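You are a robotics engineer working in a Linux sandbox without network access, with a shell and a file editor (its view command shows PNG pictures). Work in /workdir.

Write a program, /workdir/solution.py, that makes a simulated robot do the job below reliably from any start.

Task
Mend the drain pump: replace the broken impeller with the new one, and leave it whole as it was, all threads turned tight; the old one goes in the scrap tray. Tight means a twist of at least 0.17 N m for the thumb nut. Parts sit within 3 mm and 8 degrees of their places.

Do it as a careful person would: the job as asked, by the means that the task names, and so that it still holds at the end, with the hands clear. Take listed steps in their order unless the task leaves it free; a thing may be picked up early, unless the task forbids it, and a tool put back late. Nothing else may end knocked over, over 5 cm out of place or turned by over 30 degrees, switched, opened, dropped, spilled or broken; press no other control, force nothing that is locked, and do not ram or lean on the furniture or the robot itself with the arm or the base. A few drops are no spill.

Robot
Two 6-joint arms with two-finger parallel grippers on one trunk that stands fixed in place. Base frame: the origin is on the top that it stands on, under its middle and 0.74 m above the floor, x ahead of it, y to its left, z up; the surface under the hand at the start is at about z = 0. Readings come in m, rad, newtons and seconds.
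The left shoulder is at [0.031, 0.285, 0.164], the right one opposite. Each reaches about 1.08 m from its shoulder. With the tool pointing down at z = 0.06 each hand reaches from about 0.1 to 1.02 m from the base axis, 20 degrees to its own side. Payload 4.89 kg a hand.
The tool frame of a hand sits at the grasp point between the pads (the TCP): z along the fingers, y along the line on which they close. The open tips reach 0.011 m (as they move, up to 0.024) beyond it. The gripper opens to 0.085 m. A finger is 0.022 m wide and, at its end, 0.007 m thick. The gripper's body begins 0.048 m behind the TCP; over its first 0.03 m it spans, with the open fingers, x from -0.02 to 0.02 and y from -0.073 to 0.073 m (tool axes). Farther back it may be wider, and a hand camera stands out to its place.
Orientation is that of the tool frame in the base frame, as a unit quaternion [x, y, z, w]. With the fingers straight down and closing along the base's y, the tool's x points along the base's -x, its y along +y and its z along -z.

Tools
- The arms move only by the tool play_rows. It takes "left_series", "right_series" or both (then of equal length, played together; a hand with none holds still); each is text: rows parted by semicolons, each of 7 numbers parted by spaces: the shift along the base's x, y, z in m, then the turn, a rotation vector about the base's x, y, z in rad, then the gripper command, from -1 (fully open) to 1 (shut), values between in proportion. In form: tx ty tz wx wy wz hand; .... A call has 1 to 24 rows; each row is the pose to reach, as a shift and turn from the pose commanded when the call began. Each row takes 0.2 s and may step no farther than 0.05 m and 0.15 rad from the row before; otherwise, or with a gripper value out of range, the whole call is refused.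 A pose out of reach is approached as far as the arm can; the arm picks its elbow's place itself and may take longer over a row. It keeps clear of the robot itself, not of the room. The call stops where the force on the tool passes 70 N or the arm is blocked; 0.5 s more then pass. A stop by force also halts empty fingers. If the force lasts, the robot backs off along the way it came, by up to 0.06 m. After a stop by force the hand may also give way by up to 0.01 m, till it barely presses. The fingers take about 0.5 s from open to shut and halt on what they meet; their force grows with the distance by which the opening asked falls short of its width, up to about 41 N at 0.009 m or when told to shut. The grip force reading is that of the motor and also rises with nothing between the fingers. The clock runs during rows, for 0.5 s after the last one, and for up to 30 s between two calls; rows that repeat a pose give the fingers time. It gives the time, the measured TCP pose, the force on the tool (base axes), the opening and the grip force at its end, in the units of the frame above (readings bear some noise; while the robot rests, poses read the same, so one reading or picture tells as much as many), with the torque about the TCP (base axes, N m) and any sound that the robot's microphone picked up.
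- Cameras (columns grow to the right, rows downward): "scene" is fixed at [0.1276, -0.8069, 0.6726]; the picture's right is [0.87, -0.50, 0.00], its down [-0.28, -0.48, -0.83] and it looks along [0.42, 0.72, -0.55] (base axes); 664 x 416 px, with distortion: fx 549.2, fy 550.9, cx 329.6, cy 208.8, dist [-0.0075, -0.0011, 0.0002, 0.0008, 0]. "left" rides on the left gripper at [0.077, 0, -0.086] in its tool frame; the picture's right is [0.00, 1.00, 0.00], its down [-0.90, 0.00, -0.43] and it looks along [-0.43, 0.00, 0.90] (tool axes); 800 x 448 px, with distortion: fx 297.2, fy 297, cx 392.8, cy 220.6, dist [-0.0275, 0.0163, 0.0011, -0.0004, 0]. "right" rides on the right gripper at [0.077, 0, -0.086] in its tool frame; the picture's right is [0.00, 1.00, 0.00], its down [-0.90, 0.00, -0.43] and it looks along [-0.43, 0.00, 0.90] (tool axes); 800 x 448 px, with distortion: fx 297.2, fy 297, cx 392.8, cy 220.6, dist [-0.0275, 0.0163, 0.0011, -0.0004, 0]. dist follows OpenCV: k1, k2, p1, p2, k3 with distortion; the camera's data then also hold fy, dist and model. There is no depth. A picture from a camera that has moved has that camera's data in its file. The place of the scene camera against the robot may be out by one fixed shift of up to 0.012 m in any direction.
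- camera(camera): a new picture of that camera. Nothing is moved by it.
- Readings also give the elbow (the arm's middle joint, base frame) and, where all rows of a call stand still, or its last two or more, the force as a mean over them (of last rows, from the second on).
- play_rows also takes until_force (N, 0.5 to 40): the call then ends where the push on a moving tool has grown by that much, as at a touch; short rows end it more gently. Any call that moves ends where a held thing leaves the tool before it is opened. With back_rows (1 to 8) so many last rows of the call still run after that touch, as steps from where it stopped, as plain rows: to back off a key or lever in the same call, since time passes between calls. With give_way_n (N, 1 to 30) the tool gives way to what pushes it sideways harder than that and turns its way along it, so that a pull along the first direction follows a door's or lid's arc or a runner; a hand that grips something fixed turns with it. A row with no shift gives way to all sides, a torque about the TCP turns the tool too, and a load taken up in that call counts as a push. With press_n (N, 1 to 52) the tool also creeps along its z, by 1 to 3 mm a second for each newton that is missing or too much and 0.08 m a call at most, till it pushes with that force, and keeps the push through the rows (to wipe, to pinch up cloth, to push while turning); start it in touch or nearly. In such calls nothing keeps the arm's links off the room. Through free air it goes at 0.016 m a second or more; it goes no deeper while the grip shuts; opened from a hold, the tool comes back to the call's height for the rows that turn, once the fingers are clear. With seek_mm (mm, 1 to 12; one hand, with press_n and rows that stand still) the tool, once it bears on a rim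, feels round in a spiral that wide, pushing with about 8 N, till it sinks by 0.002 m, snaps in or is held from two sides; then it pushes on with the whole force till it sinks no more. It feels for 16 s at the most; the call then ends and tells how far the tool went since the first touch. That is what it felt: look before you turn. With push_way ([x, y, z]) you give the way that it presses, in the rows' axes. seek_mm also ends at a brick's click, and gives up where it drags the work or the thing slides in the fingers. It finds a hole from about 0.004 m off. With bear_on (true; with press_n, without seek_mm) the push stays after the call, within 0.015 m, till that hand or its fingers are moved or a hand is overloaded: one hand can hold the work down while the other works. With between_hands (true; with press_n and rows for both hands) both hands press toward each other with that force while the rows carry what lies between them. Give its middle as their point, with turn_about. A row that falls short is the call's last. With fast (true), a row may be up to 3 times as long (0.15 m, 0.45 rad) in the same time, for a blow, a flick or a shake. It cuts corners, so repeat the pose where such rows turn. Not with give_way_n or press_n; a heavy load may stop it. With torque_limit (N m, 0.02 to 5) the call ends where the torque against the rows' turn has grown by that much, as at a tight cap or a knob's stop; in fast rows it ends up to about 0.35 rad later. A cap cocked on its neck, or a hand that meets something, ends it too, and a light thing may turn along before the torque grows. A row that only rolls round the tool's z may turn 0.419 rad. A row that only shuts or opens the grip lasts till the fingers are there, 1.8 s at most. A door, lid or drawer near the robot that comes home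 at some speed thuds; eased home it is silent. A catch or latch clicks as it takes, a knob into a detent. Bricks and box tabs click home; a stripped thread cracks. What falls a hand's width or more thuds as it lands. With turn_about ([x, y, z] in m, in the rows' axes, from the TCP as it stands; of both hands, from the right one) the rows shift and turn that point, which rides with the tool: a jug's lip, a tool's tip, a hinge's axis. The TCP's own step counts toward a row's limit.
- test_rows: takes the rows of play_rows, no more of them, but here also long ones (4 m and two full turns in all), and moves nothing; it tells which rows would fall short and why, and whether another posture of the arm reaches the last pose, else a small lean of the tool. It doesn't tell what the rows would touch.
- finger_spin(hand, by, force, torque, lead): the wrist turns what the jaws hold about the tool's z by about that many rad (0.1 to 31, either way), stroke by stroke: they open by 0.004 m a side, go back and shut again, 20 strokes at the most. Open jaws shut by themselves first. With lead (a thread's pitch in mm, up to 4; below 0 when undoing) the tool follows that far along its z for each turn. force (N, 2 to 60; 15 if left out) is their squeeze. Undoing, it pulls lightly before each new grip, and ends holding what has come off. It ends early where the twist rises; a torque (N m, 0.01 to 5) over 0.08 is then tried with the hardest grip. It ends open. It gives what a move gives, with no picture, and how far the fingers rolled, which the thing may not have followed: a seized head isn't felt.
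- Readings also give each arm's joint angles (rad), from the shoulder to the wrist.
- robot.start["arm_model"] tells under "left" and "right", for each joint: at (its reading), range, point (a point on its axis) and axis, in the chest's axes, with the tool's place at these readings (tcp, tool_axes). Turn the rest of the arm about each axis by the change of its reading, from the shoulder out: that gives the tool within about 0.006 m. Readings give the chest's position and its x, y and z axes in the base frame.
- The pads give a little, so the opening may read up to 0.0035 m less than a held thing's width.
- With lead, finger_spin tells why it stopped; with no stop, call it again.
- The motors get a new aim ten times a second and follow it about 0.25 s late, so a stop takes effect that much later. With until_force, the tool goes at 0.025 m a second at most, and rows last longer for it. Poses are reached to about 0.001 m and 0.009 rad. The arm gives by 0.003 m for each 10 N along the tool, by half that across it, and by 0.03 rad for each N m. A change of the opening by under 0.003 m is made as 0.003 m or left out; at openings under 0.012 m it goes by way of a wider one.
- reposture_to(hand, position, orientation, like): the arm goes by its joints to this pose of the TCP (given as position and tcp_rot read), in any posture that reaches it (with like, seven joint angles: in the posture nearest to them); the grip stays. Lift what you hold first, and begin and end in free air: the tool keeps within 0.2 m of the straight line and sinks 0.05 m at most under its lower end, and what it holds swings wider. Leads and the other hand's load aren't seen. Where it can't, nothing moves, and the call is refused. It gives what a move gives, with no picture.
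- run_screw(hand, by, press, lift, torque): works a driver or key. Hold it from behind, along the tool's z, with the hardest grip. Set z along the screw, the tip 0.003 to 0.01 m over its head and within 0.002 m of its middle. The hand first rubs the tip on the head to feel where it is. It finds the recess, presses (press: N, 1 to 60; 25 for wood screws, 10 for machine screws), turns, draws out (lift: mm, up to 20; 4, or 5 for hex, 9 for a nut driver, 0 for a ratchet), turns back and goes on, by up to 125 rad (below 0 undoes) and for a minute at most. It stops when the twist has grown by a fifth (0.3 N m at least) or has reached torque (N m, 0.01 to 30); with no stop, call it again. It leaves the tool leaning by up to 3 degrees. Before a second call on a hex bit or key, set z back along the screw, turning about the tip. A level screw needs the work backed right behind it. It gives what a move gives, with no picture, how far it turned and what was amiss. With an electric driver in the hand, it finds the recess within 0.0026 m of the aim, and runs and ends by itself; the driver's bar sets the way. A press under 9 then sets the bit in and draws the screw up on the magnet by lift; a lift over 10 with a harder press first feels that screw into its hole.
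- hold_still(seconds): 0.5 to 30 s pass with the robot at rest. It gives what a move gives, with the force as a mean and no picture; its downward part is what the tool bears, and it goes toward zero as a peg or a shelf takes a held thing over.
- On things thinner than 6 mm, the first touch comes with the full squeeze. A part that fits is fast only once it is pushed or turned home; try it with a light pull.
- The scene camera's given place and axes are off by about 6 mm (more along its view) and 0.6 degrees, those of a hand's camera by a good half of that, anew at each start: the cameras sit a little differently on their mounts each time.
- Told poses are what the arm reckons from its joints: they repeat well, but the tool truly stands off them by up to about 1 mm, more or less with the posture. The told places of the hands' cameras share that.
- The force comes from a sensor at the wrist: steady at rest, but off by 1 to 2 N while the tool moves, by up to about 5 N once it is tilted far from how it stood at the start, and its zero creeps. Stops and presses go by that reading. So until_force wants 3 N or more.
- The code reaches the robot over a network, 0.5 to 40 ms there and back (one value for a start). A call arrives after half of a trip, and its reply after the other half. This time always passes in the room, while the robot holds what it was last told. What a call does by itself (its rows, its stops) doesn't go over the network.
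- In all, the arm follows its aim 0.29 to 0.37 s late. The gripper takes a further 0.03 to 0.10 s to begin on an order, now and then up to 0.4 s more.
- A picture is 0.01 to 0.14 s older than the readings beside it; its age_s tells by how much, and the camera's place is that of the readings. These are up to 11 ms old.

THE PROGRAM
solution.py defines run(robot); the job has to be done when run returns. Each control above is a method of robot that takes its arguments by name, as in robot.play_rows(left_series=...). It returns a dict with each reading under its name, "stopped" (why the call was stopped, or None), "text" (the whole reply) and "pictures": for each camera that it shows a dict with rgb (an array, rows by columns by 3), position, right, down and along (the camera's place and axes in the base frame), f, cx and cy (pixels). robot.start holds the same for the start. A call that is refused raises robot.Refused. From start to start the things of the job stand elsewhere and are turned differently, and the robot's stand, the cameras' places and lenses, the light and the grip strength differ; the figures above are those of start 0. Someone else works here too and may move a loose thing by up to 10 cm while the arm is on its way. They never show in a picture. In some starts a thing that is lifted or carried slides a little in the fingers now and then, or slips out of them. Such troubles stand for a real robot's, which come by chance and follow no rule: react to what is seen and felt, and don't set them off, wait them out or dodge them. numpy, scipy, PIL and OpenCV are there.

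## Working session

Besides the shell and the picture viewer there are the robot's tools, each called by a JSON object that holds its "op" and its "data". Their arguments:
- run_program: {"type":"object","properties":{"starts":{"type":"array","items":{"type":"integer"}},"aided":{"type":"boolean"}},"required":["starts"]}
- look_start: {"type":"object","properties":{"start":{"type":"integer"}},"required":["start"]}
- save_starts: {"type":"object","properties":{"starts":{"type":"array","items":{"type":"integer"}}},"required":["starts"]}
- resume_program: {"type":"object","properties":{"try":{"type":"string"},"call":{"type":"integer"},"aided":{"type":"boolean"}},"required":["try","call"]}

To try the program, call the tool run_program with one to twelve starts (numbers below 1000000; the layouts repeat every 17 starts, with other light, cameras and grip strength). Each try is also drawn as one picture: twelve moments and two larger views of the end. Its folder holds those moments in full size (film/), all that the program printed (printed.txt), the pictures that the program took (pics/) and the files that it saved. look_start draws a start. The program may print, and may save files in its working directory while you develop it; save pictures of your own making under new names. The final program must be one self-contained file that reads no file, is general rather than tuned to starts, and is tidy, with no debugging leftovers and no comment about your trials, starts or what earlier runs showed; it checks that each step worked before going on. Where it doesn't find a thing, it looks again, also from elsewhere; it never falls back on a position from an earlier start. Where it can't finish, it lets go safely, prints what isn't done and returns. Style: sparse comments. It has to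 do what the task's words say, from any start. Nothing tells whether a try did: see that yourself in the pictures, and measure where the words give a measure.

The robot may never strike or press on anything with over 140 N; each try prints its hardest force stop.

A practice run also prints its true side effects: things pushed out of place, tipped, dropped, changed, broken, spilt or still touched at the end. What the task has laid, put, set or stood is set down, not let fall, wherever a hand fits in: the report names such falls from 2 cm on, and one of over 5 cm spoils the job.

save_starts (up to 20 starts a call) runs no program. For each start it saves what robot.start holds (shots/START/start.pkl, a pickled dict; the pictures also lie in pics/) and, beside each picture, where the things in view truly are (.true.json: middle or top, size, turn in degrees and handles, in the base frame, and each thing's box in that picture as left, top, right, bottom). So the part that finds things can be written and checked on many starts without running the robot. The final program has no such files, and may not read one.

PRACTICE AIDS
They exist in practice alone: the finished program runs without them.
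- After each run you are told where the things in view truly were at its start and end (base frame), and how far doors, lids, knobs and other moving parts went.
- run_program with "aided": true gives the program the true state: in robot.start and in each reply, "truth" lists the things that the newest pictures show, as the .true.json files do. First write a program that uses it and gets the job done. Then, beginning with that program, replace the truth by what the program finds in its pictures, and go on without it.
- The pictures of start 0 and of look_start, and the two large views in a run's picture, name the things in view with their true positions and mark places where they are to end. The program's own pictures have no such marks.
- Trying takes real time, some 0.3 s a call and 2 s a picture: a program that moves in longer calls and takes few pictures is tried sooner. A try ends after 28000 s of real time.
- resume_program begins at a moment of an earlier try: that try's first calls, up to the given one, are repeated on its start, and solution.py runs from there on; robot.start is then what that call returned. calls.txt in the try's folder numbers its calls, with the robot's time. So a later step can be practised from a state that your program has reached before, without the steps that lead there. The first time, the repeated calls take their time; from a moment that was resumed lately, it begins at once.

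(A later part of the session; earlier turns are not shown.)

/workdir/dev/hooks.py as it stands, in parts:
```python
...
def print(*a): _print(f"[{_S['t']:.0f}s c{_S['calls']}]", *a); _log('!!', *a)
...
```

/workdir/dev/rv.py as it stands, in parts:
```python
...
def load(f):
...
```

```bash
cd /workdir; cat src/g_*.py
```

```text
# ---------------------------------------------------------------- picking up and putting down

class Handling(Bench):
    def surroundings(self, but):
        """The obstacles, and points before and behind the board where the trunk and the leaflet stand."""
        fence = np.mgrid[-0.26:0.17:2j, -0.4:0.4:0.02, 0.1:0.4:0.05].reshape(3, -1).T
        return np.concatenate([self.obstacles(but), self.pump(fence)])

    @staticmethod
    def crowding(aim, opening, points, own=np.zeros((0, 3))):
        distances = distances_from_hand(tool_pose(aim), opening, np.concatenate([points, own]))
        return (3 * np.maximum(1 - distances / (2 * MM), 0).sum() + 0.1 * np.exp(-distances[:len(points)] / 0.005).sum()
                + 100 * max(overreach(aim) - 0.02, 0) + 0.05 * abs(aim[5] - 0.1))

    def possible_grips(self, part):
        """Each as (cost, pinch, aim). Best is a full grip along the part's axis, then one that can set it upright."""
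        floor = self.floor(part.pose.p)
        for rank, pinch in enumerate(part.pinches):
            for yaw, pitch in product(pinch.yaws, np.arange(-18, 18) * PI / 18):
                if not wrist_allows(aim_for(part.pose @ pinch.tool(yaw, pitch))):
                    continue
                cost = 2 * rank + 0.05 * abs(yaw) + 3 * abs(pitch) + 6 * abs(pitch - np.clip(pitch, *LOW_LEAN))
                for shift, depth in product((0, 4.5 * MM, -4.5 * MM, 9 * MM, -9 * MM), (pinch.depth, 3 * MM)):
                    tool = part.pose @ pinch.tool(yaw, pitch, shift, depth)
                    if tool(hand_model(pinch.width).cloud)[:, 2].min() > floor - 0.5 * MM:
                        yield cost + 200 * abs(shift) + (depth < pinch.depth), pinch, aim_for(tool)

    def plan_grip(self, part):
        if part.seated:
            part.pinch = part.pinches[0]
            return aim_for(Pose(part.pose.p, self.pump.R) @ part.pinch.tool(part.pinch.yaws[0]))
        points, own = self.surroundings(part), part.pose(part.cloud)
        best, least = None, np.inf
        for cost, pinch, aim in sorted(self.possible_grips(part), key=lambda grip: grip[0]):
            if cost >= least:
                break
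            cost += self.crowding(aim, pinch.opening, points, own)
            for _, missed in part.misses:
                cost += 4 * np.exp(-np.sum(((aim - missed) / np.repeat([0.01, 0.3], 3)) ** 2))
            if cost < least:
                part.pinch, best, least = pinch, aim, cost
        if best is None:
            raise Stuck(f"the {part.name} lies so that it cannot be gripped")
        return best

    def close_on(self, part, aim):
        """Come in by the aim, look once more and shut the fingers. True if they grip the part."""
        hand, before = self.hand, part.pose
        tool, opening = tool_pose(aim), part.pinch.opening
        back = np.r_[-tool.R[:, 2], 0, 0, 0]
        clear = finger_reach(opening) - tool.inverse()(before(part.cloud))[:, 2].min()
        hover = aim + (clear + 0.012) * back
        self.travel(hover)
        if not hand.move(hover, opening=opening, step=0.01, until_force=10):
            part.lost, part.seated = True, False
        if part.lost or not self.sighted(part):
            return False
        shift, turn = part.pose.p - before.p, wrap(Pose(R=part.pose.R @ before.R.T).yaw, part.period)
        if np.linalg.norm(shift) > 8 * MM or abs(turn) > 0.2 or abs(part.pose.tilt - before.tilt) > 0.1:
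            return False
        aim = np.r_[part.pose.p + turn_z(turn) @ (aim[:3] - before.p), aim[3:5], aim[5] + turn]
        hand.catch_up()
        hand.move(aim + (clear + 0.004) * back)
        hand.tare()
        if hand.feel(aim, 6, 4 * MM) or (hand.aim - aim) @ back < 1.5 * MM:
            hand.set_opening(0)
            if self.grips(part):
                return True
            hand.set_opening(opening)
        hand.move(aim + (clear + 0.012) * back, step=0.01)
        part.lost, part.seated = True, False
        return False

    def grasp(self, part):
        """Shut the fingers on the part, where it is seen to be just before."""
        for _ in range(10):
            if part.lost:
                self.search(part)
            aim, place = self.plan_grip(part), part.pose.p
            with suppress(Again):
                self.look_down_on(place, aim[5])
                if self.sighted(part):
                    aim, place = self.plan_grip(part), part.pose.p
                    if self.close_on(part, aim):
                        return
            part.misses.append((place, aim))
        raise Stuck(f"the {part.name} could not be gripped")

    def hold(self, part):
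        """Note how the part, still at rest, lies in the shut fingers."""
        view = self.look()
        pose = fit([view], part.model, part.pose, FLAT, self.blockers(part))
        part.in_hand, self.held = view.tool.inverse() @ pose, part

    def lift(self, part):
        """Draw the part clear of what it rests on. False if it is held fast."""
        way = 4 * MM + part.lead_in * (self.over_floor(part, part.pose) > 5 * MM)
        free = self.hand.feel(self.hand.aim + way * HIGHER, 6.5, 3 * MM)
        self.check_grip()
        part.seated = part.seated and not free
        return free

    def let_go(self):
        part, self.held = self.held, None
        part.pose = self.hand.tool @ part.in_hand
        self.hand.set_opening(part.pinch.opening)
        self.hand.move(self.hand.aim + 0.03 * HIGHER, step=0.02)

    def follow_slide(self, view):
        """Measure the held part anew if it has slid in the fingers."""
        part, axes = self.held, view.tool.R
        before = view.tool @ part.in_hand
        sunk = fit([view], part.model, before, np.array([0, 0.5 * MM, 1.5 * MM, 0, 0, 0]), axes=axes)
        freedom = np.array([2 * MM, 0.3 * MM, 2 * MM, 0.003, 0.05, 0.03])
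        guesses = ((0, 0, 0), (0, 4, 0), (0, 8, 0), (3, 2, 0), (-3, 2, 0), (0, 2, 0.15), (0, 2, -0.15))
        starts = [before.nudged(np.array([x * MM, 0, z * MM, 0, tilt, 0]), axes) for x, z, tilt in guesses]
        slid = [fit([view], part.model, start, freedom, axes=axes) for start in starts]
        choices = [(before, 0), (sunk, 0.05), *((pose, 0.14 + 0.7 * (before.inverse() @ pose).tilt) for pose in slid)]
        pose = best_first((support([view], part.model, pose) - doubt, pose) for pose, doubt in choices)[0][1]
        part.in_hand = view.tool.inverse() @ pose

    def carry(self, aim):
        """Bring the load over the aim, no higher than it takes to clear what stands on the way."""
        part, tops = self.held, np.full((200, 400), self.level + 0.028)

        def cells(points):
            return tuple((points[:, :2] / (5 * MM) + (0, 200)).astype(int).T)

        points = self.obstacles(part)
        np.maximum.at(tops, cells(points), points[:, 2])
        tops = ndimage.maximum_filter(tops, 5) + 0.009
        bulk = np.concatenate([hand_model(part.pinch.width).cloud, part.in_hand(part.cloud)])
        start, end = self.hand.aim * (1 - HIGHER), aim * (1 - HIGHER)
        way = np.linspace(start, end, row_count(start, end, 0.02) + 1)
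        needed = [(tops[cells(points)] - points[:, 2]).max() for points in (tool_pose(stop)(bulk) for stop in way)]
        needed = ndimage.maximum_filter1d(needed, 3)
        way[:, 2] = np.minimum(np.maximum.accumulate(needed), np.maximum.accumulate(needed[::-1])[::-1])
        if abs(way[0, 2] - self.hand.aim[2]) > 1.5 * MM:
            self.go(way[0], step=0.025)
        self.go(*way[1:], step=0.025)

    def aim_to_put(self, part, target):
        """The handiest aim that brings the held part to the target; nuts and impellers may be turned there."""
        turns = np.arange(0, 2 * PI - 0.01, part.period) if part.period < PI else [0]
        aims = [aim_for(Pose(target.p, turn_z(turn) @ target.R) @ part.in_hand.inverse()) for turn in turns]
        return min(aims, key=lambda aim: abs(aim[5] - 0.2))

    def resting(self, part, position, lean, yaw):
        """The aim at which the held part is over the position and it, or else a fingertip, meets the floor."""
        aim = np.r_[0, 0, 0, lean, yaw]
        tool = tool_pose(aim)
        load = tool @ part.in_hand
        lowest = min(load(part.cloud)[:, 2].min(), tool(hand_model(part.pinch.width).cloud)[:, 2].min() + MM)
        aim[:3] = *(position - load.p)[:2], self.floor(position) - lowest
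        return aim

    def free_place(self, part, shunned):
        """An aim that stands the held part as upright as can be on the near half of the board, with room around it."""
        up = DOWN @ part.in_hand.R[:, 2]
        lean = np.clip((np.arcsin(up[1]), -np.arctan2(up[0], up[2])), -MOST_LEAN, MOST_LEAN)
        while lean[1] < LOW_LEAN[0]:
            load = tool_pose(self.resting(part, self.pump.p, lean, 0)) @ part.in_hand
            if self.over_floor(part, load) < MM:
                break
            lean[1] += 0.05
        yaws = [self.aim_to_put(part, self.pump)[5]] if np.abs(lean).max() < 0.2 else (PI / 2, -PI / 2)
        points = self.surroundings(part)
        others = cKDTree(np.concatenate([self.obstacles(part), *shunned])[:, :2])
        places, room = [], 0.036 if part.squarely_held else 0.08
        for x, y, yaw in product((-0.13, -0.11, -0.09, -0.07), np.arange(-0.335, 0.34, 0.015), yaws):
            aim = self.resting(part, self.pump((x, y, 0)), lean, yaw)
            cloud = (tool_pose(aim) @ part.in_hand)(part.cloud)
            foot = self.pump.inverse()(cloud[cloud[:, 2] < cloud[:, 2].min() + 3 * MM])[:, :2]
            if (foot > BOARD[0] + 0.012).all() and (foot < BOARD[1] - 0.012).all():
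                cramped = max(room - others.query(cloud[:, :2])[0].min(), 0)
                places.append((200 * (cramped + overreach(aim)) + 10 * np.hypot(x + 0.12, y - part.aside), aim))
        places.sort(key=lambda place: place[0])
        return min(places[:40], key=lambda place: place[0] + self.crowding(place[1], part.pinch.opening, points))[1]

    def set_down(self, part, aim):
        """Lower the held part to the aim and let go. False if something was in the way."""
        hand = self.hand
        self.go(np.r_[aim[:2], min(hand.aim[2], aim[2] + 0.04), aim[3:]], step=0.02)
        if hand.feel(aim + 0.008 * HIGHER, step=4 * MM):
            hand.feel(aim - 0.006 * HIGHER)
        self.check_grip()
        if hand.aim[2] > aim[2] + 4 * MM:
            self.follow_slide(self.look())
            if hand.aim[2] > self.resting(part, (hand.tool @ part.in_hand).p, aim[3:5], aim[5])[2] + 4 * MM:
                return False
        self.let_go()
        part.misses, part.lost = [], part.pose.tilt > 0.15
        if not part.lost:
            part.pose = upright(*part.pose.p[:2], self.floor(part.pose.p), part.pose.yaw)
        return True

    def park(self, part):
        shunned = []
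        aim = self.free_place(part, shunned)
        for _ in range(8):
            self.carry(aim)
            view = self.look()
            self.note_moves(view)
            self.follow_slide(view)
            before, aim = aim, self.free_place(part, shunned)
            if np.abs((aim - before) * (1 - HIGHER) / np.repeat([8 * MM, 0.2], 3)).max() < 1:
                if self.set_down(part, aim):
                    return
                shunned.append((tool_pose(aim) @ part.in_hand)(part.cloud))
                aim = self.free_place(part, shunned)
        raise Stuck(f"there is no free place for the {part.name}")

    def lay_aside(self, part):
        self.park(part)
        if part.lost:
            raise Again(f"the {part.name} does not stand upright yet")

    def scrap(self, part):
        for _ in range(6):
            if self.tray.lost:
                self.search(self.tray)
            points = self.surroundings(part)
            aim = min((self.resting(part, self.tray.pose.p, (0, 0), yaw) for yaw in np.arange(-3, 6) * PI / 6),
                      key=lambda aim: self.crowding(aim, part.pinch.opening, points))
            self.carry(aim)
            view, before = self.look(), self.tray.pose.p
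            self.follow_slide(view)
            if not self.spot(view, self.tray):
                self.tray.lost = True
            elif (np.linalg.norm(self.tray.pose.p - before) < 0.012
                  and self.set_down(part, self.resting(part, self.tray.pose.p, (0, 0), aim[5]))):
                self.travel(self.hand.aim)
                for thing in (self.tray, part):
                    if not self.sighted(thing):
                        self.search(thing)
                if not self.in_tray(part.pose.p):
                    raise Again("the broken impeller is not in the tray")
                return
        raise Stuck("the broken impeller could not be laid in the tray")

    # ------------------------------------------------------------ seating a part

    def seat_aim(self, part, over):
        seat = self.pump @ part.seat.raised(over)
        if part is self.plate:
            seat.p[:2] += 0.4 * (self.housing.pose.p - seat.p)[:2]
        return self.aim_to_put(part, seat)

    def insert(self, part, over=0.0):
        """Lower the held part to this height over its seat, and keep hold of it."""
        hand, clear = self.hand, part.lead_in - over + 4 * MM
        for _ in range(3):
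            if not part.squarely_held:
                break
            self.carry(self.seat_aim(part, over))
            view = self.look()
            self.follow_slide(view)
            if not self.measure_pump([view]):
                self.find_pump()
                continue
            if not part.squarely_held:
                break
            aim = self.seat_aim(part, over)
            hand.catch_up()
            self.go(np.r_[aim[:2], hand.aim[2], aim[3:]], aim + clear * HIGHER, step=0.015)
            for _ in range(3):
                hand.feel(np.r_[hand.aim[:2], aim[2] - 5 * MM, hand.aim[3:]])
                self.check_grip()
                if hand.aim[2] < aim[2] + 2.5 * MM:
                    return
                hand.press(10, seek_mm=3)
                hand.press(1)
                self.check_grip()
            hand.feel(hand.aim + clear * HIGHER, 12, 3 * MM)
        self.park(part)
        raise Again(f"the {part.name} needs a better grip")

    def leave_seated(self, part, over=0.0):
        self.let_go()
        self.put_on_seat(part, over)
        self.travel(self.hand.aim)
        views = [self.look()]
        if not (self.measure_pump(views) and self.sits(views, part)):
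            part.lost, part.seated = True, False
            self.search(part)
            if not part.seated or part.over_seat > over + 2.5 * MM:
                raise Again(f"the {part.name} does not sit on the pump")

    def is_fast(self, part):
        """Try the gripped part with a light pull, read at rest."""
        for _ in range(7):
            self.hand.move(self.hand.aim + MM * HIGHER)
            if self.hand.push < -3.5:
                return self.grips(part)
        return False
```

```bash
cd /workdir; cat src/h_job.py
```

```text
# ---------------------------------------------------------------- the job

class Job(Handling):
    def take(self, part):
        if part is self.old and part.seated:
            self.clear_helpers_way()
        self.grasp(part)
        if part is self.old and part.seated:
            self.pull_impeller(part)
        elif part in self.nuts and part.seated:
            self.unscrew(part)
        else:
            self.hold(part)
            if not self.lift(part):
                part.misses.append((part.pose.p, self.hand.aim))
                self.let_go()
                raise Again(f"the {part.name} would not lift")

    def bring(self, part, deliver):
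        def attempt():
            if self.held is not part:
                self.take(part)
            deliver(part)

        persist(attempt)

    def fit_part(self, part):
        self.insert(part)
        self.leave_seated(part)

    # ------------------------------------------------------------ the impellers

    def helper_aims(self):
        """The left hand's way in from the side, to where its fingertips bear on the motor's rim."""
        turn = np.array([0, -1.0, self.pump.yaw - PI / 2])
        axes = tool_pose(np.r_[0, 0, 0, turn]).R
        touch = self.pump((0, 0.0195, 0.0675)) - axes @ (0.011, 0, finger_reach(HELPER_OPENING))
        way = (self.pump((0, 0.2, 0.18)), touch - 0.06 * axes[:, 2] + 0.015 * UP, touch + 0.012 * UP, touch)
        return [plumb(self.pump((0, 0.34, 0.26)), turn[2]), *(np.r_[position, turn] for position in way)]

    def clear_helpers_way(self):
        for _ in range(4):
            self.look_down_on(self.pump((-0.02, 0.06, 0)), 0)
            view = self.look()
            self.old.pose = max((Pose(self.old.pose.p, turn_z(yaw)) for yaw in np.arange(0, PI / 2, 0.05)),
                                key=lambda pose: support([view], IMPELLER, pose))
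            if not self.measure_pump([view]):
                self.find_pump()
                continue
            self.note_moves(view)
            tool = tool_pose(self.helper_aims()[-1])
            in_the_way = [p for p in self.standing(self.tray) if not p.seated
                          and distances_from_hand(tool, HELPER_OPENING, p.pose(p.cloud)).min() < 4 * MM]
            if not in_the_way:
                return
            self.bring(in_the_way[0], self.lay_aside)
        raise Stuck("there is no room to hold the motor down")

    def pull_against_helper(self, touch):
        """Pull in steps, while the left hand bears on the motor hard enough to keep it from tipping."""
        hand, helper = self.hand, self.helper
        start = hand.tool.p[2]
        helper.tare()
        if helper.feel(touch - 0.01 * HIGHER, step=3 * MM) or abs(helper.aim[2] - touch[2]) > 6 * MM:
            return False
        while hand.tool.p[2] < start + 8 * MM:
            wanted = np.clip(5 - 1.4 * hand.push, 15, 50)
            while (missing := wanted - helper.push) > 0 and helper.aim[2] > touch[2] - 0.026:
                if not helper.move(helper.aim - np.clip(0.3 * missing, 1, 3) * MM * HIGHER):
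                    return False
            if missing > 0.35 * wanted or not hand.move(hand.aim + 2 * MM * HIGHER):
                return False
        return hand.move(np.r_[hand.aim[:2], start + 0.025, hand.aim[3:]], step=4 * MM)

    def pull_impeller(self, part):
        helper = self.helper
        *way, touch = self.helper_aims()
        way_back, start = [helper.aim], self.hand.aim
        self.hold(part)
        for aim, step in zip(way, (0.04, 0.04, 0.03, 0.01)):
            if not helper.move(aim, opening=HELPER_OPENING, step=step):
                break
            way_back.append(aim)
        pulled = len(way_back) > len(way) and self.pull_against_helper(touch)
        if not pulled and self.grips(part):
            self.hand.move(start, step=4 * MM)
        for aim in way_back[::-1]:
            if not any(helper.move(aim) for _ in range(3)):
                raise Stuck("the left hand cannot withdraw")
        self.check_grip()
        if not pulled:
            self.let_go()
            raise Again("the broken impeller did not come off")
        part.seated = False

    def fit_impeller(self, part):
        hand = self.hand
        self.insert(part, SNAP)
        for force in (48, 52, 52):
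            hand.press(force, rows=12)
            hand.press(1)
            start = hand.aim
            if self.is_fast(part):
                hand.move(start)
                self.leave_seated(part)
                return
            self.check_grip()
            hand.feel(start - 2 * MM * HIGHER)
        self.park(part)
        raise Again("the new impeller did not snap onto the shaft")

    # ------------------------------------------------------------ the thumb nuts

    def screw(self, nut, angle):
        """Turn the gripped nut, stroke by stroke; above zero drives it down."""
        hand, way = self.hand, -np.sign(angle)
        left = abs(angle)
        while left > 1e-3:
            room = STROKE - way * (hand.aim[5] - hand.middle_yaw)
            if room < min(left, 0.5):
                hand.regrip(hand.middle_yaw - way * STROKE, nut.pinch.opening)
                room = 2 * STROKE
            turn = min(left, room)
            rise = way * turn / (2 * PI) * PITCH
            if not self.grips(nut) or not hand.play(hand.rolling(way * turn, rise, 0.0)):
                hand.set_opening(nut.pinch.opening)
                raise Again(f"the {nut.name} could not be turned")
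            nut.over_seat, left = nut.over_seat + rise, left - turn

    def grip_afresh(self, nut, aim):
        self.hand.set_opening(nut.pinch.opening)
        self.hand.move(aim)
        self.hand.set_opening(0)

    def unscrew(self, nut):
        self.screw(nut, -2 * PI * (max(THREAD - nut.over_seat, 0) / PITCH + 0.6))
        for _ in range(4):
            self.put_on_seat(nut, THREAD)
            self.hand.regrip(0.0, nut.pinch.opening)
            self.hold(nut)
            start = self.hand.aim
            if self.lift(nut):
                return
            self.held = None
            self.grip_afresh(nut, start - 1.5 * MM * HIGHER)
            self.screw(nut, -2 * PI * 1.6)
        self.hand.set_opening(nut.pinch.opening)
        raise Stuck(f"the {nut.name} does not come off")

    def grasp_on_stud(self, nut):
        """Grip the nut with the wrist wound back for a full stroke."""
        self.grasp(nut)
        if not nut.seated:
            self.hand.set_opening(nut.pinch.opening)
            raise Again(f"the {nut.name} is not on its stud")
        self.hand.regrip(self.hand.middle_yaw + STROKE, nut.pinch.opening)

    def fit_nut(self, nut):
        """Screw the nut on until it is just short of the plate; tightened alone it would cock the plate."""
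        hand = self.hand
        self.insert(nut, THREAD)
        self.leave_seated(nut, THREAD)
        for _ in range(3):
            self.put_on_seat(nut, THREAD)
            self.grasp_on_stud(nut)
            hand.move(hand.aim - 0.5 * MM * HIGHER)
            self.screw(nut, 2 * STROKE)
            start = hand.aim
            if self.is_fast(nut):
                self.grip_afresh(nut, start)
                self.screw(nut, 2 * PI * (nut.over_seat - 0.3 * MM) / PITCH)
                hand.set_opening(nut.pinch.opening)
                return
            if self.grips(nut):
                hand.feel(start)
            hand.set_opening(nut.pinch.opening)
        self.put_on_seat(nut, THREAD)
        raise Again(f"the {nut.name} did not take the thread")

    def tighten(self, nut, torque):
        """Turn in small steps until the twist is reached. Gives the angle that this took."""
        hand = self.hand
        self.put_on_seat(nut)
        self.grasp_on_stud(nut)
        step, turned = 0.1, 0.0
        while turned < 16:
            self.screw(nut, step)
            turned += step
            if hand.twist >= torque:
                hand.set_opening(nut.pinch.opening)
                self.put_on_seat(nut)
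                return turned
            step = np.clip((torque - hand.twist) / 0.6, 0.07, 0.2)
        hand.set_opening(nut.pinch.opening)
        raise Again(f"the {nut.name} did not get tight")

    def tighten_both(self):
        self.tighten(self.nuts[1], 0.4 * TIGHT)
        for k in range(8):
            if self.tighten(self.nuts[k % 2], TIGHT * (0.7 if k == 0 else 1)) < 0.35 and k > 1:
                return
        raise Stuck("the nuts do not stay tight")

    # ------------------------------------------------------------ from start to end

    def survey(self):
        for hand in (self.helper, self.hand):
            hand.move(np.r_[hand.aim[:2], max(hand.aim[2], 0.39), hand.aim[3:]])
        self.helper.move(plumb((0.4, 0.5, 0.35), 0))
        for part in self.cover:
            part.seated = True
        view = self.calibrate()
        for part in (self.tray, self.new):
            if not self.spot(view, part, self.pump((-0.03, 0, 0)), (0.17, 0.42)):
                self.search(part)

    def open_pump(self):
        self.bring(self.plate, self.lay_aside)
        self.bring(self.housing, self.lay_aside)
        self.put_on_seat(self.old)

    def inspect(self):
        views = []
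        for yaw in (PI / 2, 0):
            self.look_down_on(self.pump.p, self.pump.yaw + yaw)
            views.append(self.look())
        if not self.measure_pump(views) or not all(self.sits(views, part) for part in self.cover):
            raise Again("the pump does not look whole")

    def steps(self):
        return [("find the pump, the tray and the new impeller", lambda: persist(self.survey, 3)),
                ("take off the thumb nuts", lambda: [self.bring(nut, self.lay_aside) for nut in self.nuts]),
                ("take off the plate and the housing", self.open_pump),
                ("put the broken impeller in the tray", lambda: self.bring(self.old, self.scrap)),
                ("press on the new impeller", lambda: self.bring(self.new, self.fit_impeller)),
                ("put back the housing", lambda: self.bring(self.housing, self.fit_part)),
                ("put back the plate", lambda: self.bring(self.plate, self.fit_part)),
                ("screw on the thumb nuts", lambda: [self.bring(nut, self.fit_nut) for nut in self.nuts]),
                ("tighten the thumb nuts", lambda: persist(self.tighten_both, 3)),
                ("check the whole pump", lambda: persist(self.inspect, 2))]

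    def withdraw(self):
        """Put down whatever is held and take the hand up, clear of the pump."""
        hand = self.hand
        try:
            if self.held:
                self.park(self.held)
        except (Stuck, Again):
            if self.held:
                for position in ((*hand.aim[:2], 0.22), self.pump((-0.11, 0, 0.21))):
                    hand.move(np.r_[position, hand.aim[3:]])
                hand.feel(hand.aim * (1 - HIGHER), step=4 * MM)
                self.let_go()
        if hand.opening == 0:
            hand.set_opening(hand.gap + 0.01)
        hand.move(np.r_[hand.aim[:2], 0.32, hand.aim[3:]])


def run(robot):
    job = Job(robot)
    steps = job.steps()
    try:
        while steps:
            steps[0][1]()
            steps.pop(0)
        print("The pump is mended.")
    except (Stuck, Again, robot.Refused) as trouble:
        print(f"Stopped: {trouble}. Not done: {'; '.join(name for name, _ in steps)}.")
    job.withdraw()
```

```bash
cd /workdir; sed -n 60,120p runs/035_start143/calls.txt | tr '\n' ';'; ls runs/035_start143/pics/*.png | wc -l; ls runs/035_start143/film; python - <<'E'
import json,glob
for f in sorted(glob.glob('runs/035_start143/pics/*_right.json'))[:30]:
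    d=json.load(open(f)); print(f[-14:], {k:d[k] for k in d if k in('position','time_s','age_s')})
print(d.keys())
E
```

```text
60 137.8 s play_rows;61 137.8 s camera;62 138.9 s play_rows;63 140.6 s play_rows;64 141.9 s play_rows;65 144.1 s play_rows;66 149.4 s play_rows;67 152.7 s play_rows;68 157.6 s play_rows;69 160.9 s play_rows;70 165.7 s play_rows;71 169.0 s play_rows;72 173.9 s play_rows;73 177.2 s play_rows;74 182.1 s play_rows;75 185.3 s play_rows;76 190.6 s play_rows;77 193.9 s play_rows;78 198.9 s play_rows;79 202.1 s play_rows;80 207.4 s play_rows;81 209.2 s play_rows;82 211.7 s play_rows;83 211.7 s camera;84 213.8 s play_rows;85 214.9 s play_rows;86 217.6 s play_rows;87 217.6 s camera;88 218.8 s play_rows;89 221.3 s play_rows;90 223.0 s play_rows;91 224.2 s play_rows;92 225.5 s play_rows;93 227.2 s play_rows;94 230.2 s play_rows;95 230.2 s camera;96 233.6 s play_rows;97 233.6 s camera;98 234.7 s play_rows;99 236.2 s play_rows;100 237.4 s play_rows;101 237.4 s camera;102 239.6 s play_rows;103 240.8 s play_rows;104 245.7 s play_rows;105 247.3 s play_rows;106 247.4 s camera;107 250.6 s play_rows;108 250.6 s camera;109 253.9 s play_rows;110 253.9 s camera;111 256.0 s play_rows;112 256.0 s camera;113 257.6 s play_rows;114 262.1 s play_rows;115 262.1 s camera;116 265.1 s play_rows;117 265.1 s camera;118 292.1 s play_rows;119 293.5 s play_rows;120 293.5 s camera;146
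00_0s.png
01_40s.png
02_71s.png
03_118s.png
04_149s.png
05_219s.png
06_292s.png
07_452s.png
08_587s.png
09_859s.png
10_1042s.png
11_1211s.png
000_right.json {'position': [0.3978, -0.3007, 0.4522], 'age_s': 0.087}
007_right.json {'position': [0.2835, -0.0503, 0.3948], 'age_s': 0.097}
010_right.json {'position': [0.3947, 0.0053, 0.2857], 'age_s': 0.092}
012_right.json {'position': [0.3926, -0.0712, 0.3202], 'age_s': 0.084}
015_right.json {'position': [0.2457, -0.0707, 0.2227], 'age_s': 0.075}
017_right.json {'position': [0.3172, -0.0708, 0.2849], 'age_s': 0.089}
019_right.json {'position': [0.3941, -0.1477, 0.2846], 'age_s': 0.08}
022_right.json {'position': [0.4713, -0.0705, 0.2845], 'age_s': 0.071}
028_right.json {'position': [0.3183, -0.1266, 0.294], 'age_s': 0.099}
030_right.json {'position': [0.3184, -0.1264, 0.2456], 'age_s': 0.073}
061_right.json {'position': [0.318, -0.126, 0.2285], 'age_s': 0.097}
066_right.json {'position': [0.1881, -0.1192, 0.1593], 'age_s': 0.096}
076_right.json {'position': [0.3182, -0.0139, 0.2938], 'age_s': 0.073}
079_right.json {'position': [0.3175, -0.0149, 0.2452], 'age_s': 0.085}
108_right.json {'position': [0.3177, -0.0144, 0.2281], 'age_s': 0.075}
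112_right.json {'position': [0.1879, -0.0437, 0.1724], 'age_s': 0.091}
121_right.json {'position': [0.3962, -0.1473, 0.2947], 'age_s': 0.069}
124_right.json {'position': [0.3968, -0.1486, 0.2344], 'age_s': 0.1}
128_right.json {'position': [0.3958, -0.1479, 0.2135], 'age_s': 0.091}
134_right.json {'position': [0.3959, 0.0662, 0.3144], 'age_s': 0.072}
136_right.json {'position': [0.2589, -0.0706, 0.3153], 'age_s': 0.086}
138_right.json {'position': [0.3957, -0.2081, 0.3146], 'age_s': 0.077}
140_right.json {'position': [0.4866, -0.1729, 0.3147], 'age_s': 0.101}
144_right.json {'position': [0.2836, -0.0509, 0.3942], 'age_s': 0.07}
146_right.json {'position': [0.2833, -0.3011, 0.3947], 'age_s': 0.071}
150_right.json {'position': [0.2647, 0.066, 0.3147], 'age_s': 0.082}
152_right.json {'position': [0.164, -0.0707, 0.3149], 'age_s': 0.096}
154_right.json {'position': [0.2652, -0.207, 0.3146], 'age_s': 0.088}
156_right.json {'position': [0.3561, -0.1726, 0.3144], 'age_s': 0.078}
160_right.json {'position': [0.4459, 0.066, 0.3147], 'age_s': 0.093}
dict_keys(['position', 'right', 'down', 'along', 'f', 'cx', 'cy', 'fy', 'dist', 'model', 'age_s'])
```

```bash
cd /workdir; cat src/e_*.py src/d_*.py
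```

```text
# ---------------------------------------------------------------- the parts

class Stuck(Exception):
    """The job cannot go on."""


    """A part was lost or would not go in, and has to be taken anew."""


def persist(action, tries=12):
    for left in reversed(range(tries)):
        try:
            return action()
        except Again as trouble:
            if not left:
                raise Stuck(trouble)
            print(f"Trying again: {trouble}.")


def circle(radius, z, at=(0, 0)):
    angle = np.arange(8) * PI / 4
    return np.c_[at[0] + radius * np.cos(angle), at[1] + radius * np.sin(angle), np.full(8, z)] * MM


def lies(*tilts):
    """Upright, and tipped by each (tilt, the sides it may tip to)."""
    return [np.eye(3), *(turn_y(tilt) @ turn_z(side) for tilt, sides in tilts for side in sides)]


class Pinch:
    """A way to grip a part, in mm: the level on its axis, its width there, how far the
    fingertips pass that level, the opening to come in with, and the hand's yaws."""

    def __init__(self, level, width, depth, opening, yaws):
        self.level, self.width, self.depth, self.opening = np.array([level, width, depth, opening]) * MM
        self.yaws = yaws

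    def tool(self, yaw, pitch=0.0, shift=0.0, depth=None):
        back = finger_reach(self.width) - (depth or self.depth)
        return tool_pose(np.array([0, 0, self.level, 0, pitch, yaw])) @ Pose((shift, 0, -back))


class Part:
    """Sizes are given in mm. colour: limits of red against blue and against green, compared with the mat;
    period: the turn after which it looks the same; lead_in: the height over its seat at which it first meets
    the pump; play: how it can shift and turn on its seat; aside: how far left of the pump it is best laid down."""

    def __init__(self, name, model, colour, face, period, lies, pinches=(None,), seat=(0, 0, 0), lead_in=0,
                 play=(0, 0, 0), least_support=0.48, aside=250):
        self.name, self.model, self.colour, self.face, self.period = name, model, colour, face, period
        self.lies, self.pinches, self.least_support, self.cloud = lies, pinches, least_support, model.cloud
        self.seat, self.lead_in, self.aside = Pose(np.array(seat) * MM), lead_in * MM, aside * MM
        self.play = np.array([play[0] * MM, play[0] * MM, play[1] * MM, 0, 0, play[2]])
        self.middle, self.radius = self.cloud.mean(axis=0), np.hypot(*self.cloud[:, :2].T).max()
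        self.cell = 1.5 * MM if self.radius < 0.03 else 2 * MM
        self.pose, self.lost, self.seated, self.over_seat = None, True, False, 0.0
        self.pinch, self.in_hand, self.misses = pinches[0], None, []

    def seen_at(self, pose):
        """Take the pose; of those that look the same, the one nearest to the last."""
        last = pose if self.pose is None else self.pose
        turns = [pose.R @ turn_z(turn) for turn in np.arange(0, 2 * PI - 0.01, self.period)]
        self.pose, self.lost = Pose(pose.p, max(turns, key=lambda turn: np.trace(turn @ last.R.T))), False

    @property
    def squarely_held(self):
        return self.pinch is self.pinches[0] and self.in_hand.tilt > PI - 0.08


GREY = ((-0.35, -0.2), (0.35, 0.25))
BRASS = ((0.5, -0.1), (3.0, 0.6))
BROWN = ((0.35, 0.08), (3.0, 0.7))
RED = ((0.5, 0.55), (4.0, 4.0))
QUARTERS = np.arange(4) * PI / 2


def thumb_nut(side):
    return Part(f"{'left' if side > 0 else 'right'} thumb nut", NUT, BRASS, circle(8, 12), PI / 18,
                lies(*((tilt, [0]) for tilt in (0.4, 0.84, PI / 2, 2.6, PI))),
                [Pinch(11, 24.8, 7.6, 34, np.arange(12) * PI / 6)],
                (0, side * STUD_Y, 100), 14, (0, 1, 0), aside=side * 35)


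def clamp_plate():
    return Part("clamp plate", PLATE, GREY, circle(8, 4, (0, 38)), PI,
                lies((0.2, QUARTERS[:2]), (0.45, QUARTERS[:2]), (0.8, QUARTERS[:2]), (PI, [0])),
                [Pinch(7, 47.9, 4.5, 60, (PI / 2, -PI / 2))], (0, 0, 96), 33, (1, 1, 0.02), aside=160)


def housing():
    return Part("housing", HOUSING, GREY, circle(26, 28), 2 * PI,
                lies((0.3, QUARTERS), (0.7, QUARTERS), (PI / 2, range(-2, 3)), (2.13, (-2, 2)), (PI, [0])),
                [Pinch(52, 32, 10.5, 48, np.roll(np.arange(-5, 11) * PI / 12, -5)),
                 Pinch(20, 72, 6, 85, np.arange(-11, 13) * PI / 12)],
                (0, 0, 62), 12, (1, 0.3, 0.03), 0.5, aside=-150)


def impeller(name, colour, least_support):
    return Part(name, IMPELLER, colour, circle(4, 20), PI / 2,
                lies((0.4, (0, PI / 4)), (1.0, [PI / 4]), (PI / 2, [PI / 4]), (2.2, [PI / 4]), (PI, [0])),
                [Pinch(21, 14.8, 4.5, 26, PI / 2 + np.arange(8) * PI / 4), Pinch(7, 42, 5, 54, QUARTERS)],
                (0, 0, 64), 13, (0, 0, 0.2), least_support)


BOARD_HEIGHT = 0.009
BOARD = np.array([[-0.18, -0.39], [0.12, 0.39]])  # from the pump's axis
TRAY_FLOOR = 4 * MM
LOOK_HEIGHT = 0.2
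MOST_LEAN = np.array([0.45, 0.97])
LOW_LEAN = (-0.62, 0.97)  # about y, next to the floor, where the camera is in the way
SHOULDER = (0.031, -0.285)
ARM_BASES = (((0.06, -0.42), 0.28), ((0.06, 0.42), 0.33))  # and how near the right hand can work to each
FLAT = np.array([3 * MM, 3 * MM, 0, 0, 0, 0.05])
LOOSE = np.array([4 * MM, 4 * MM, 3 * MM, 0.2, 0.2, 0.3])
MOUNT_ERROR = np.repeat([4 * MM, 0.007], 3)

HELPER_OPENING = 0.06
SNAP = 3.5 * MM  # the impeller slides onto the shaft to about here, then has to be pressed
PITCH = 1 * MM
THREAD = 6.1 * MM
STROKE = 2.62  # half the wrist's swing
TIGHT = 0.27


def within_reach(place):
    for base, near in ARM_BASES:
        place = base + unit(place - base) * max(near, np.linalg.norm(place - base))
    return place


def overreach(aim):
    wrist = tool_pose(aim)((0, 0, -0.22))[:2]
    return np.linalg.norm(within_reach(wrist) - wrist)


def wrist_allows(aim):
    x, y = aim[:2] - SHOULDER
    return abs(aim[5] - np.arctan2(y, x)) < 2.4 and (np.abs(aim[3:5]) <= MOST_LEAN).all()


# ---------------------------------------------------------------- moving a hand
# An aim is (x, y, z, lean about x, lean about y, yaw); its yaw may run past half a turn.

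DOWN = np.diag([-1.0, 1.0, -1.0])
HIGHER = np.array([0, 0, 1.0, 0, 0, 0])


def tool_pose(aim):
    return Pose(aim[:3], turn_z(aim[5]) @ Rotation.from_rotvec([aim[3], aim[4], 0]).as_matrix() @ DOWN)


def aim_for(tool, near_yaw=0.6):
    turn = tool.R @ DOWN
    quat = Rotation.from_matrix(turn).as_quat()
    yaw = near_yaw + wrap(2 * np.arctan2(quat[2], quat[3]) - near_yaw)
    return np.r_[tool.p, Rotation.from_matrix(turn_z(-yaw) @ turn).as_rotvec()[:2], yaw]


def plumb(position, yaw):
    return np.r_[position, 0, 0, yaw]


def row_count(start, end, step):
    change = end - start
    return max(1, int(np.ceil(max(np.linalg.norm(change[:3]) / step, np.linalg.norm(change[3:]) / 0.135))))


class Hand:
    def __init__(self, robot, side):
        self.robot, self.side, self.reply = robot, side, robot.start
        self.opening = self.gap if self.read("finger_force") < 5 else 0.0
        self.catch_up()
        self.tare()

    def read(self, name):
        return np.array(self.reply[f"{self.side}_{name}"], float)

    @property
    def gap(self):
        return float(self.read("finger_gap"))

    def tare(self):
        """Take the zero of push and twist; the hand has to rest in free air."""
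        self.zero = self.read("ft_force")[2], self.read("moment")[2]

    @property
    def push(self):
        """How hard the tool bears down; below zero it pulls up."""
        return self.read("ft_force")[2] - self.zero[0]

    @property
    def twist(self):
        return self.read("moment")[2] - self.zero[1]

    @property
    def tool(self):
        return Pose(self.read("position"), Rotation.from_quat(self.read("tcp_rot")).as_matrix())

    @property
    def middle_yaw(self):
        """The yaw at which the wrist is in the middle of its range."""
        return self.read("joint angles")[0] * (1 if self.side == "right" else -1)

    def measured(self):
        wrist = self.read("joint angles")[6] * (1 if self.side == "right" else -1)
        return aim_for(self.tool, self.middle_yaw - wrist)

    def catch_up(self):
        """Count further moves from where the tool really is."""
        self.aim = self.measured()

    def play(self, steps, **options):
        """Play (aim, opening) steps as one call. True if the last aim was reached."""
        start, rows = tool_pose(self.aim), []
        for aim, opening in steps:
            turn = Rotation.from_matrix(tool_pose(aim).R @ start.R.T).as_rotvec()
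            if abs(turn[2] - (aim[5] - self.aim[5])) > PI:
                turn -= 2 * PI * unit(turn)
            row = (*(aim[:3] - start.p), *turn, np.clip(1 - 2 * opening / 0.085, -1, 1))
            rows.append(" ".join(f"{value:.5f}" for value in row))
        self.reply = self.robot.play_rows(**{f"{self.side}_series": ";".join(rows)}, **options)
        self.aim, self.opening = steps[-1]
        error = np.abs(self.measured() - self.aim)
        give = 0.45 * MM * np.linalg.norm(self.read("ft_force"))
        reached = not self.reply["stopped"] and error[:3].max() < 4 * MM + give and error[3:].max() < 0.1
        if not reached or "press_n" in options:
            self.catch_up()
        return reached

    def move(self, *aims, opening=None, step=0.04, **options):
        opening = self.opening if opening is None else opening
        way = []
        for start, end in zip((self.aim, *aims), aims):
            way += list(np.linspace(start, end, row_count(start, end, step) + 1)[1:])
        steps = [(aim, opening) for aim in (*way, way[-1])]
        return all(self.play(steps[k:k + 21], **options) for k in range(0, len(steps), 21))

    def feel(self, aim, force=5.0, step=2 * MM):
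        """Move slowly until something is touched. True if nothing was."""
        return self.move(aim, step=step, until_force=force)

    def press(self, force, rows=6, **options):
        self.play([(self.aim, self.opening)] * rows, press_n=force, **options)

    def set_opening(self, opening):
        self.play([(self.aim, opening)] * 2)

    def rolling(self, angle, rise, opening):
        count = max(1, int(np.ceil(abs(angle) / 0.41)))
        return [(self.aim + np.array([0, 0, rise, 0, 0, angle]) * k / count, opening) for k in range(1, count + 1)]

    def regrip(self, yaw, opening):
        back = self.rolling(yaw - self.aim[5], 0, opening)
        return self.play([(self.aim, opening)] * 2 + back + [back[-1]] * 2 + [(back[-1][0], 0.0)])
```

```bash
cd /workdir; cat src/f_*.py
```

```text
# ---------------------------------------------------------------- finding things

class Bench:
    """The hands and what is known about the things on the board."""

    def __init__(self, robot):
        self.robot = robot
        self.hand, self.helper = Hand(robot, "right"), Hand(robot, "left")
        self.nuts, self.plate, self.housing = [thumb_nut(side) for side in SIDES], clamp_plate(), housing()
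        self.old, self.new = impeller("broken impeller", BROWN, 0.45), impeller("new impeller", GREY, 0.48)
        self.tray = Part("scrap tray", TRAY, RED, circle(28, 4), PI, lies(), least_support=0.35)
        self.cover = [self.housing, self.plate, *self.nuts]
        self.parts = [*self.cover, self.old, self.new, self.tray]
        self.mount, self.mat_tint, self.pump, self.held = Pose(), np.zeros(2), None, None

    @property
    def level(self):
        return BOARD_HEIGHT if self.pump is None else self.pump.p[2]

    def look(self):
        picture = self.robot.camera(camera="right")["pictures"]["right"]
        return View(picture, self.hand.tool, self.hand.gap, self.mount)

    def standing(self, but=None):
        return [p for p in self.parts if not p.lost and p is not but and p is not self.held]

    def hand_blockers(self):
        held = [(self.held.model, self.hand.tool @ self.held.in_hand)] if self.held else []
        return [(hand_model(self.helper.gap), self.helper.tool), *held]

    def blockers(self, but):
        others = [(p.model, p.pose) for p in self.standing(but) if p is not self.tray]
        return [(MOTOR, self.pump), *others, *self.hand_blockers()]

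    def obstacles(self, but):
        return np.concatenate([self.pump(MOTOR.cloud), *(p.pose(p.cloud) for p in self.standing(but))])

    def in_tray(self, position):
        return not self.tray.lost and (np.abs(self.tray.pose.inverse()(position)[:2]) < (0.052, 0.042)).all()

    def floor(self, position):
        offset = self.pump.inverse()(position)[:2]
        on_board = (np.clip(offset, *BOARD) == offset).all()
        return self.level + TRAY_FLOOR * self.in_tray(position) - BOARD_HEIGHT * (not on_board)

    def over_floor(self, part, pose):
        return pose(part.cloud)[:, 2].min() - (self.level if part is self.tray else self.floor(pose.p))

    def put_on_seat(self, part, over=0.0):
        seat = self.pump @ part.seat.raised(over)
        if part.model is IMPELLER and part.pose is not None:
            seat.R = turn_z(part.pose.yaw)
        part.pose, part.lost, part.seated, part.over_seat = seat, False, True, over

    def go(self, *aims, **options):
        reached = self.hand.move(*aims, **options)
        self.check_grip()
        if not reached:
            raise Again("the hand did not get there")

    def travel(self, aim, height=LOOK_HEIGHT):
        """Rise, cross over and stop above the aim."""
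        here, there = self.hand.aim.copy(), aim.copy()
        there[2] = self.level + height
        here[2] = max(here[2], there[2])
        for stop in (here, np.r_[there[:2], here[2], there[3:]], there):
            if np.abs(stop - self.hand.aim).max() > 1.5 * MM:
                self.go(stop)

    def look_down_on(self, position, yaw, height=LOOK_HEIGHT):
        place = np.clip(position[:2], (0.24, -0.5), (self.pump.p[0] + 0.09, 0.3))
        self.travel(plumb((*within_reach(place), 0), yaw), height)

    def grips(self, part):
        return abs(self.hand.gap - part.pinch.width) < 3 * MM

    def check_grip(self):
        part = self.held
        if part and self.hand.gap < part.pinch.width - 4 * MM:
            part.pose, part.lost, part.seated = self.hand.tool @ part.in_hand, True, False
            self.held = None
            raise Again(f"the {part.name} slipped from the fingers")

    # ------------------------------------------------------------ the pump

    def whole_pump(self):
        return Group((MOTOR, Pose()), *((p.model, p.seat.raised(p.over_seat)) for p in self.cover if p.seated))

    def match_pump(self, view, centre, span):
        whole, blockers = self.whole_pump(), self.hand_blockers()
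        centre, freedom = np.r_[centre[:2], self.level], FLAT + span[2] * HIGHER
        poses = [fit([view], whole, pose, freedom, blockers) for pose in matches(
            [view], whole, 2 * PI, lies(), centre - span, centre + span, blockers, cell=2.5 * MM)]
        return best_first((support([view], whole, pose, blockers), pose) for pose in poses)[0]

    def find_pump(self):
        for x, y in ((0.36, -0.05), (0.36, -0.3), (0.36, 0.2), (0.3, -0.15), (0.45, -0.15)):
            self.travel(plumb((x, y, 0), 0), 0.3)
            view = self.look()
            borne, pose = self.match_pump(view, (x, y), (0.18, 0.35, 0))
            if borne > 0.33:
                self.pump = pose
                for part in self.parts:
                    if part.seated:
                        self.put_on_seat(part, part.over_seat)
                mat = pose(np.mgrid[-0.16:0.1:12j, -0.36:0.36:25j, 0:0:1j].reshape(3, -1).T)
                self.mat_tint = view.tint(mat[view.shows(mat, self.hand_blockers())])
                return view
        raise Stuck("the pump was not found")

    def fit_mount(self, views):
        """Fit the camera's mount and the whole pump to views from all sides. True if they all agree."""
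        whole, blockers = self.whole_pump(), self.hand_blockers()
        points, freedom = whole.cloud[::40], FLAT + 2 * MM * HIGHER
        seen = [view.project(self.match_pump(view, self.pump.p, (0.025, 0.025, 0.011))[1](points)) for view in views]

        def state(numbers):
            return self.mount.nudged(numbers[:6] * MOUNT_ERROR), self.pump.nudged(numbers[6:] * freedom)

        def misfit(numbers):
            mount, pump = state(numbers)
            return np.concatenate([numbers, *((view.project(pump(points), view.told @ mount) - pixels).ravel()
                                              for view, pixels in zip(views, seen))])

        def arrange(numbers):
            mount, pump = state(numbers)
            return [view.told @ mount for view in views], [(whole, pump)]

        rough = least_squares(misfit, np.zeros(12), loss="cauchy", f_scale=2).x
        self.mount, self.pump = state(adjust(views, arrange, rough, blockers, (4, 3, 3, 2, 2, 1.5, 1.5)))
        for view in views:
            view.camera = view.told @ self.mount
        return min(support([view], whole, self.pump, blockers) for view in views) > 0.35

    def calibrate(self):
        """Learn how the camera really sits on the hand. Gives a view of the whole board."""
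        self.mount, self.pump = Pose(), None
        views = [self.find_pump()]
        x, y, z = self.pump.p
        for aim in (plumb((x, y, z + 0.19), -PI / 2), (x + 0.03, y, z + 0.2, 0, 0.45, 0),
                    (x - 0.04, y, z + 0.175, 0, -0.5, 0), *(plumb((x, y, z + 0.19), yaw) for yaw in QUARTERS[:3])):
            self.go(np.array(aim))
            views.append(self.look())
        if not self.fit_mount(views):
            raise Again("the pump does not look as expected")
        for part in self.cover:
            self.put_on_seat(part)
        return views[0]

    def measure_pump(self, views):
        """Fit the pump with all that sits on it. True if the pictures bear it out."""
        seated, blockers = [p for p in self.standing() if p.seated], self.hand_blockers()
        for part in seated:
            self.put_on_seat(part, part.over_seat)
        offsets = [self.pump.inverse() @ p.pose for p in seated]
        freedom = np.array([FLAT, *(p.play for p in seated)])
        free = freedom > 0

        def arrange(numbers):
            changes = freedom.copy()
            changes[free] *= numbers
            pump = self.pump.nudged(changes[0])
            poses = [pump @ offset.nudged(change) for offset, change in zip(offsets, changes[1:])]
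            return [view.camera for view in views], [(MOTOR, pump), *zip((p.model for p in seated), poses)]

        bodies = arrange(adjust(views, arrange, np.zeros(free.sum()), blockers, (5, 3, 2, 2, 1.5)))[1]
        pump = bodies[0][1]
        if support(views, Group(*((model, pump.inverse() @ pose) for model, pose in bodies)), pump, blockers) < 0.45:
            return False
        self.pump = pump
        for part, (_, pose) in zip(seated, bodies[1:]):
            part.pose = pose
        return True

    def sits(self, views, part):
        return support(views, part.model, part.pose, self.blockers(part)) > part.least_support - 0.1

    # ------------------------------------------------------------ loose things

    def could_be(self, views, part, pose):
        """Whether the thing there has the part's colour, which a glint may hide in some views, and is no other."""
        tints = [view.tint(pose(part.face)) - self.mat_tint for view in views]
        middle, twins = pose(part.middle), [p for p in self.standing(part) if p.model is part.model]
        return (np.mean([(tint > part.colour[0]).all() and (tint < part.colour[1]).all() for tint in tints]) >= 0.5
                and all(np.linalg.norm(middle - twin.pose(twin.middle)) > 0.014 for twin in twins)
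                and not MOTOR.contains(self.pump.inverse()(middle)))

    def floor_matches(self, views, part, lies, centre, span, count, depth=0.0):
        low, high = np.r_[centre[:2] - span, self.level - depth], np.r_[centre[:2] + span, self.level + 0.1 * MM]
        poses = matches(views, part.model, part.period, lies, low, high, self.blockers(part), count, part.cell)
        return [pose.raised(-self.over_floor(part, pose)) for pose in poses]

    def spot(self, view, part, centre=None, span=(0.12, 0.12)):
        """Look for a loose part at its last place, or upright somewhere around. True if it is there."""
        blockers, poses = self.blockers(part), []
        if part.lost or part.pose.tilt < 0.01:
            poses = self.floor_matches([view], part, lies(), part.pose.p if centre is None else centre, span, 6)
            poses = [fit([view], part.model, pose, FLAT, blockers) for pose in poses]
            poses = [pose for pose in poses if self.could_be([view], part, pose)]
        if not part.lost:
            poses.append(fit([view], part.model, part.pose, FLAT, blockers))
        supports = [support([view], part.model, pose, blockers) for pose in poses]
        if max(supports, default=0) < part.least_support:
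            return False
        part.seen_at(poses[np.argmax(supports)])
        return True

    def sighted(self, part):
        """Take a picture and measure the part in it; without it there, it counts as lost."""
        view = self.look()
        if not (self.measure_pump([view]) if part.seated else self.spot(view, part)):
            part.lost, part.seated = True, False
        return not part.lost

    def note_moves(self, view):
        """Follow the loose things that should be in this picture."""
        for part in self.standing():
            blockers = self.blockers(part)
            if (not part.seated and view.shows(part.pose(part.face), blockers).all()
                    and support([view], part.model, part.pose, blockers) < part.least_support):
                self.spot(view, part)

    def views_around(self, centre):
        views = []
        for yaw in (-PI / 2, 0, PI / 2, 2.3):
            self.look_down_on(centre - 0.06 * turn_z(yaw)[:, 0], yaw, 0.22)
            views.append(self.look())
        return views

    def rated(self, views, part, start, tilting=False):
        """Fit the part from this start. Gives how well that is borne out, and the pose."""
        blockers, aloft = self.blockers(part), self.over_floor(part, start) > MM
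        pose = fit(views, part.model, start, LOOSE * (1, 1, aloft or tilting, tilting, tilting, 1), blockers)
        height = self.over_floor(part, pose)
        if height < -2.5 * MM or not self.could_be(views, part, pose):
            return 0.0, pose
        misses = sum(np.linalg.norm(pose.p - place) < 5 * MM for place, _ in part.misses)
        merit = support(views, part.model, pose, blockers) - 0.07 * tilting - 0.03 * misses
        return merit, pose.raised(-height * (height < 2.5 * MM))

    def hunt(self, views, part, centre, span):
        """The best rated pose of a part that may lie in any way, on the floor or on the pump."""
        on_floor, on_pump = self.floor_matches(views, part, part.lies, centre, span, 3, BOARD_HEIGHT), []
        low = np.maximum(self.pump.p + (-0.075, -0.085, 0.003), np.r_[centre[:2] - span, 0])
        high = np.minimum(self.pump.p + (0.06, 0.085, 0.13), np.r_[centre[:2] + span, 1])
        if part is not self.tray and (low < high).all():
            on_pump = matches(views, part.model, part.period, part.lies, low, high, self.blockers(part), 2, part.cell)
        found, leads = [], []
        for starts, count in ((on_floor, 2), (on_pump, 3)):
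            ratings = best_first(self.rated(views, part, start) for start in starts)
            found += ratings
            for _, pose in ratings:
                apart = all(np.linalg.norm(pose(part.middle) - lead(part.middle)) > 0.02 for lead in leads)
                if apart and len(leads) < count:
                    leads.append(pose)
        if part.radius < 0.03:  # small parts show too few edges to tell their lie at once
            for lead, lie, yaw in product(leads, part.lies, np.arange(16) * PI / 8):
                start = Pose(lead(part.middle) - turn_z(yaw) @ lie @ part.middle, turn_z(yaw) @ lie)
                start = start.raised(self.over_floor(part, lead) - self.over_floor(part, start))
                found.append(self.rated(views, part, start))
        found = best_first(found)[:6]
        return best_first(found + [self.rated(views, part, pose, tilting=True) for _, pose in found])[0]

    def note_found(self, part, pose):
        part.seen_at(pose)
        offset = (self.pump @ part.seat).inverse() @ pose
        aligned = part.model is IMPELLER or abs(wrap(offset.yaw, part.period)) < 0.1
        if (part is not self.tray and aligned and pose.tilt < 0.05
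                and np.hypot(*offset.p[:2]) < 2.5 * MM and -3 * MM < offset.p[2] < 8 * MM):
            self.put_on_seat(part, max(offset.p[2], 0))

    def search(self, part):
        """Look for a lost part around its last place, then all over the board and beside it."""
        places = [self.pump((x, y, 0)) for y in (0, -0.25, 0.25, -0.4, 0.4) for x in (-0.13, 0.05)]
        found = []
        for centre in [part.pose.p] * (part.pose is not None) + places:
            views = self.views_around(centre)
            if np.abs(centre - self.pump.p)[:2].max() < 0.12 and not self.measure_pump(views):
                self.find_pump()
            merit, pose = self.hunt(views, part, centre, 0.15)
            if merit > part.least_support - 0.1 and np.abs(pose.p - centre)[:2].max() > 0.06:
                merit, pose = self.hunt(self.views_around(pose.p), part, pose.p, 0.04)
            found.append((merit, pose))
            if merit > part.least_support + 0.03:
                break
        merit, pose = best_first(found)[0]
        if merit < part.least_support - 0.06:
            raise Stuck(f"the {part.name} was not found")
        self.note_found(part, pose)
```

```bash
cd /workdir; python - <<'E'
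from PIL import Image
d='runs/035_start143/pics/'
names=['121','124','128','134','136','138']
W=Image.new('RGB',(1600,448*3))
for k,n in enumerate(names):
    W.paste(Image.open(d+n+'_right.png'),((k%2)*800,(k//2)*448))
W.save('/tmp/m143.png')
E
cat dev/inj.sh; cat build.sh; ls dev
```

```text
#!/bin/bash
# inj.sh SEED P_DROP MAX_DROPS P_MOVE "WHICH list" "(lo,hi)"
cd /workdir; ./build.sh; echo "SEED, P_DROP, MAX_DROPS, P_MOVE, WHICH, WAY = $1, $2, $3, $4, $5, $6" >> solution.py; cat dev/inject.py >> solution.py
python -c "exec(open('solution.py').read())"
#!/bin/bash
cd /workdir; cat src/*.py > solution.py
[ "$1" = final ] || cat dev/hooks.py >> solution.py
python -c "import ast;compile(open('solution.py').read(),'s','exec');exec(open('solution.py').read())" && wc -l solution.py
audit.py
cal.py
e1.py
e10.py
e11.py
e12.py
e13.py
e2.py
e3.py
e4.py
e5.py
e6.py
e7.py
e8.py
e9.py
ed.py
hi.sh
hooks.py
hunts.py
inj.sh
inject.py
lib.py
mont.py
mount0.npy
mounts.pkl
moves.py
resume.py
rv.py
show.sh
sum.sh
t1.py
t2.py
t3.py
t4.py
t5.py
t6.py
touch.py
tray.py
vt.py
```

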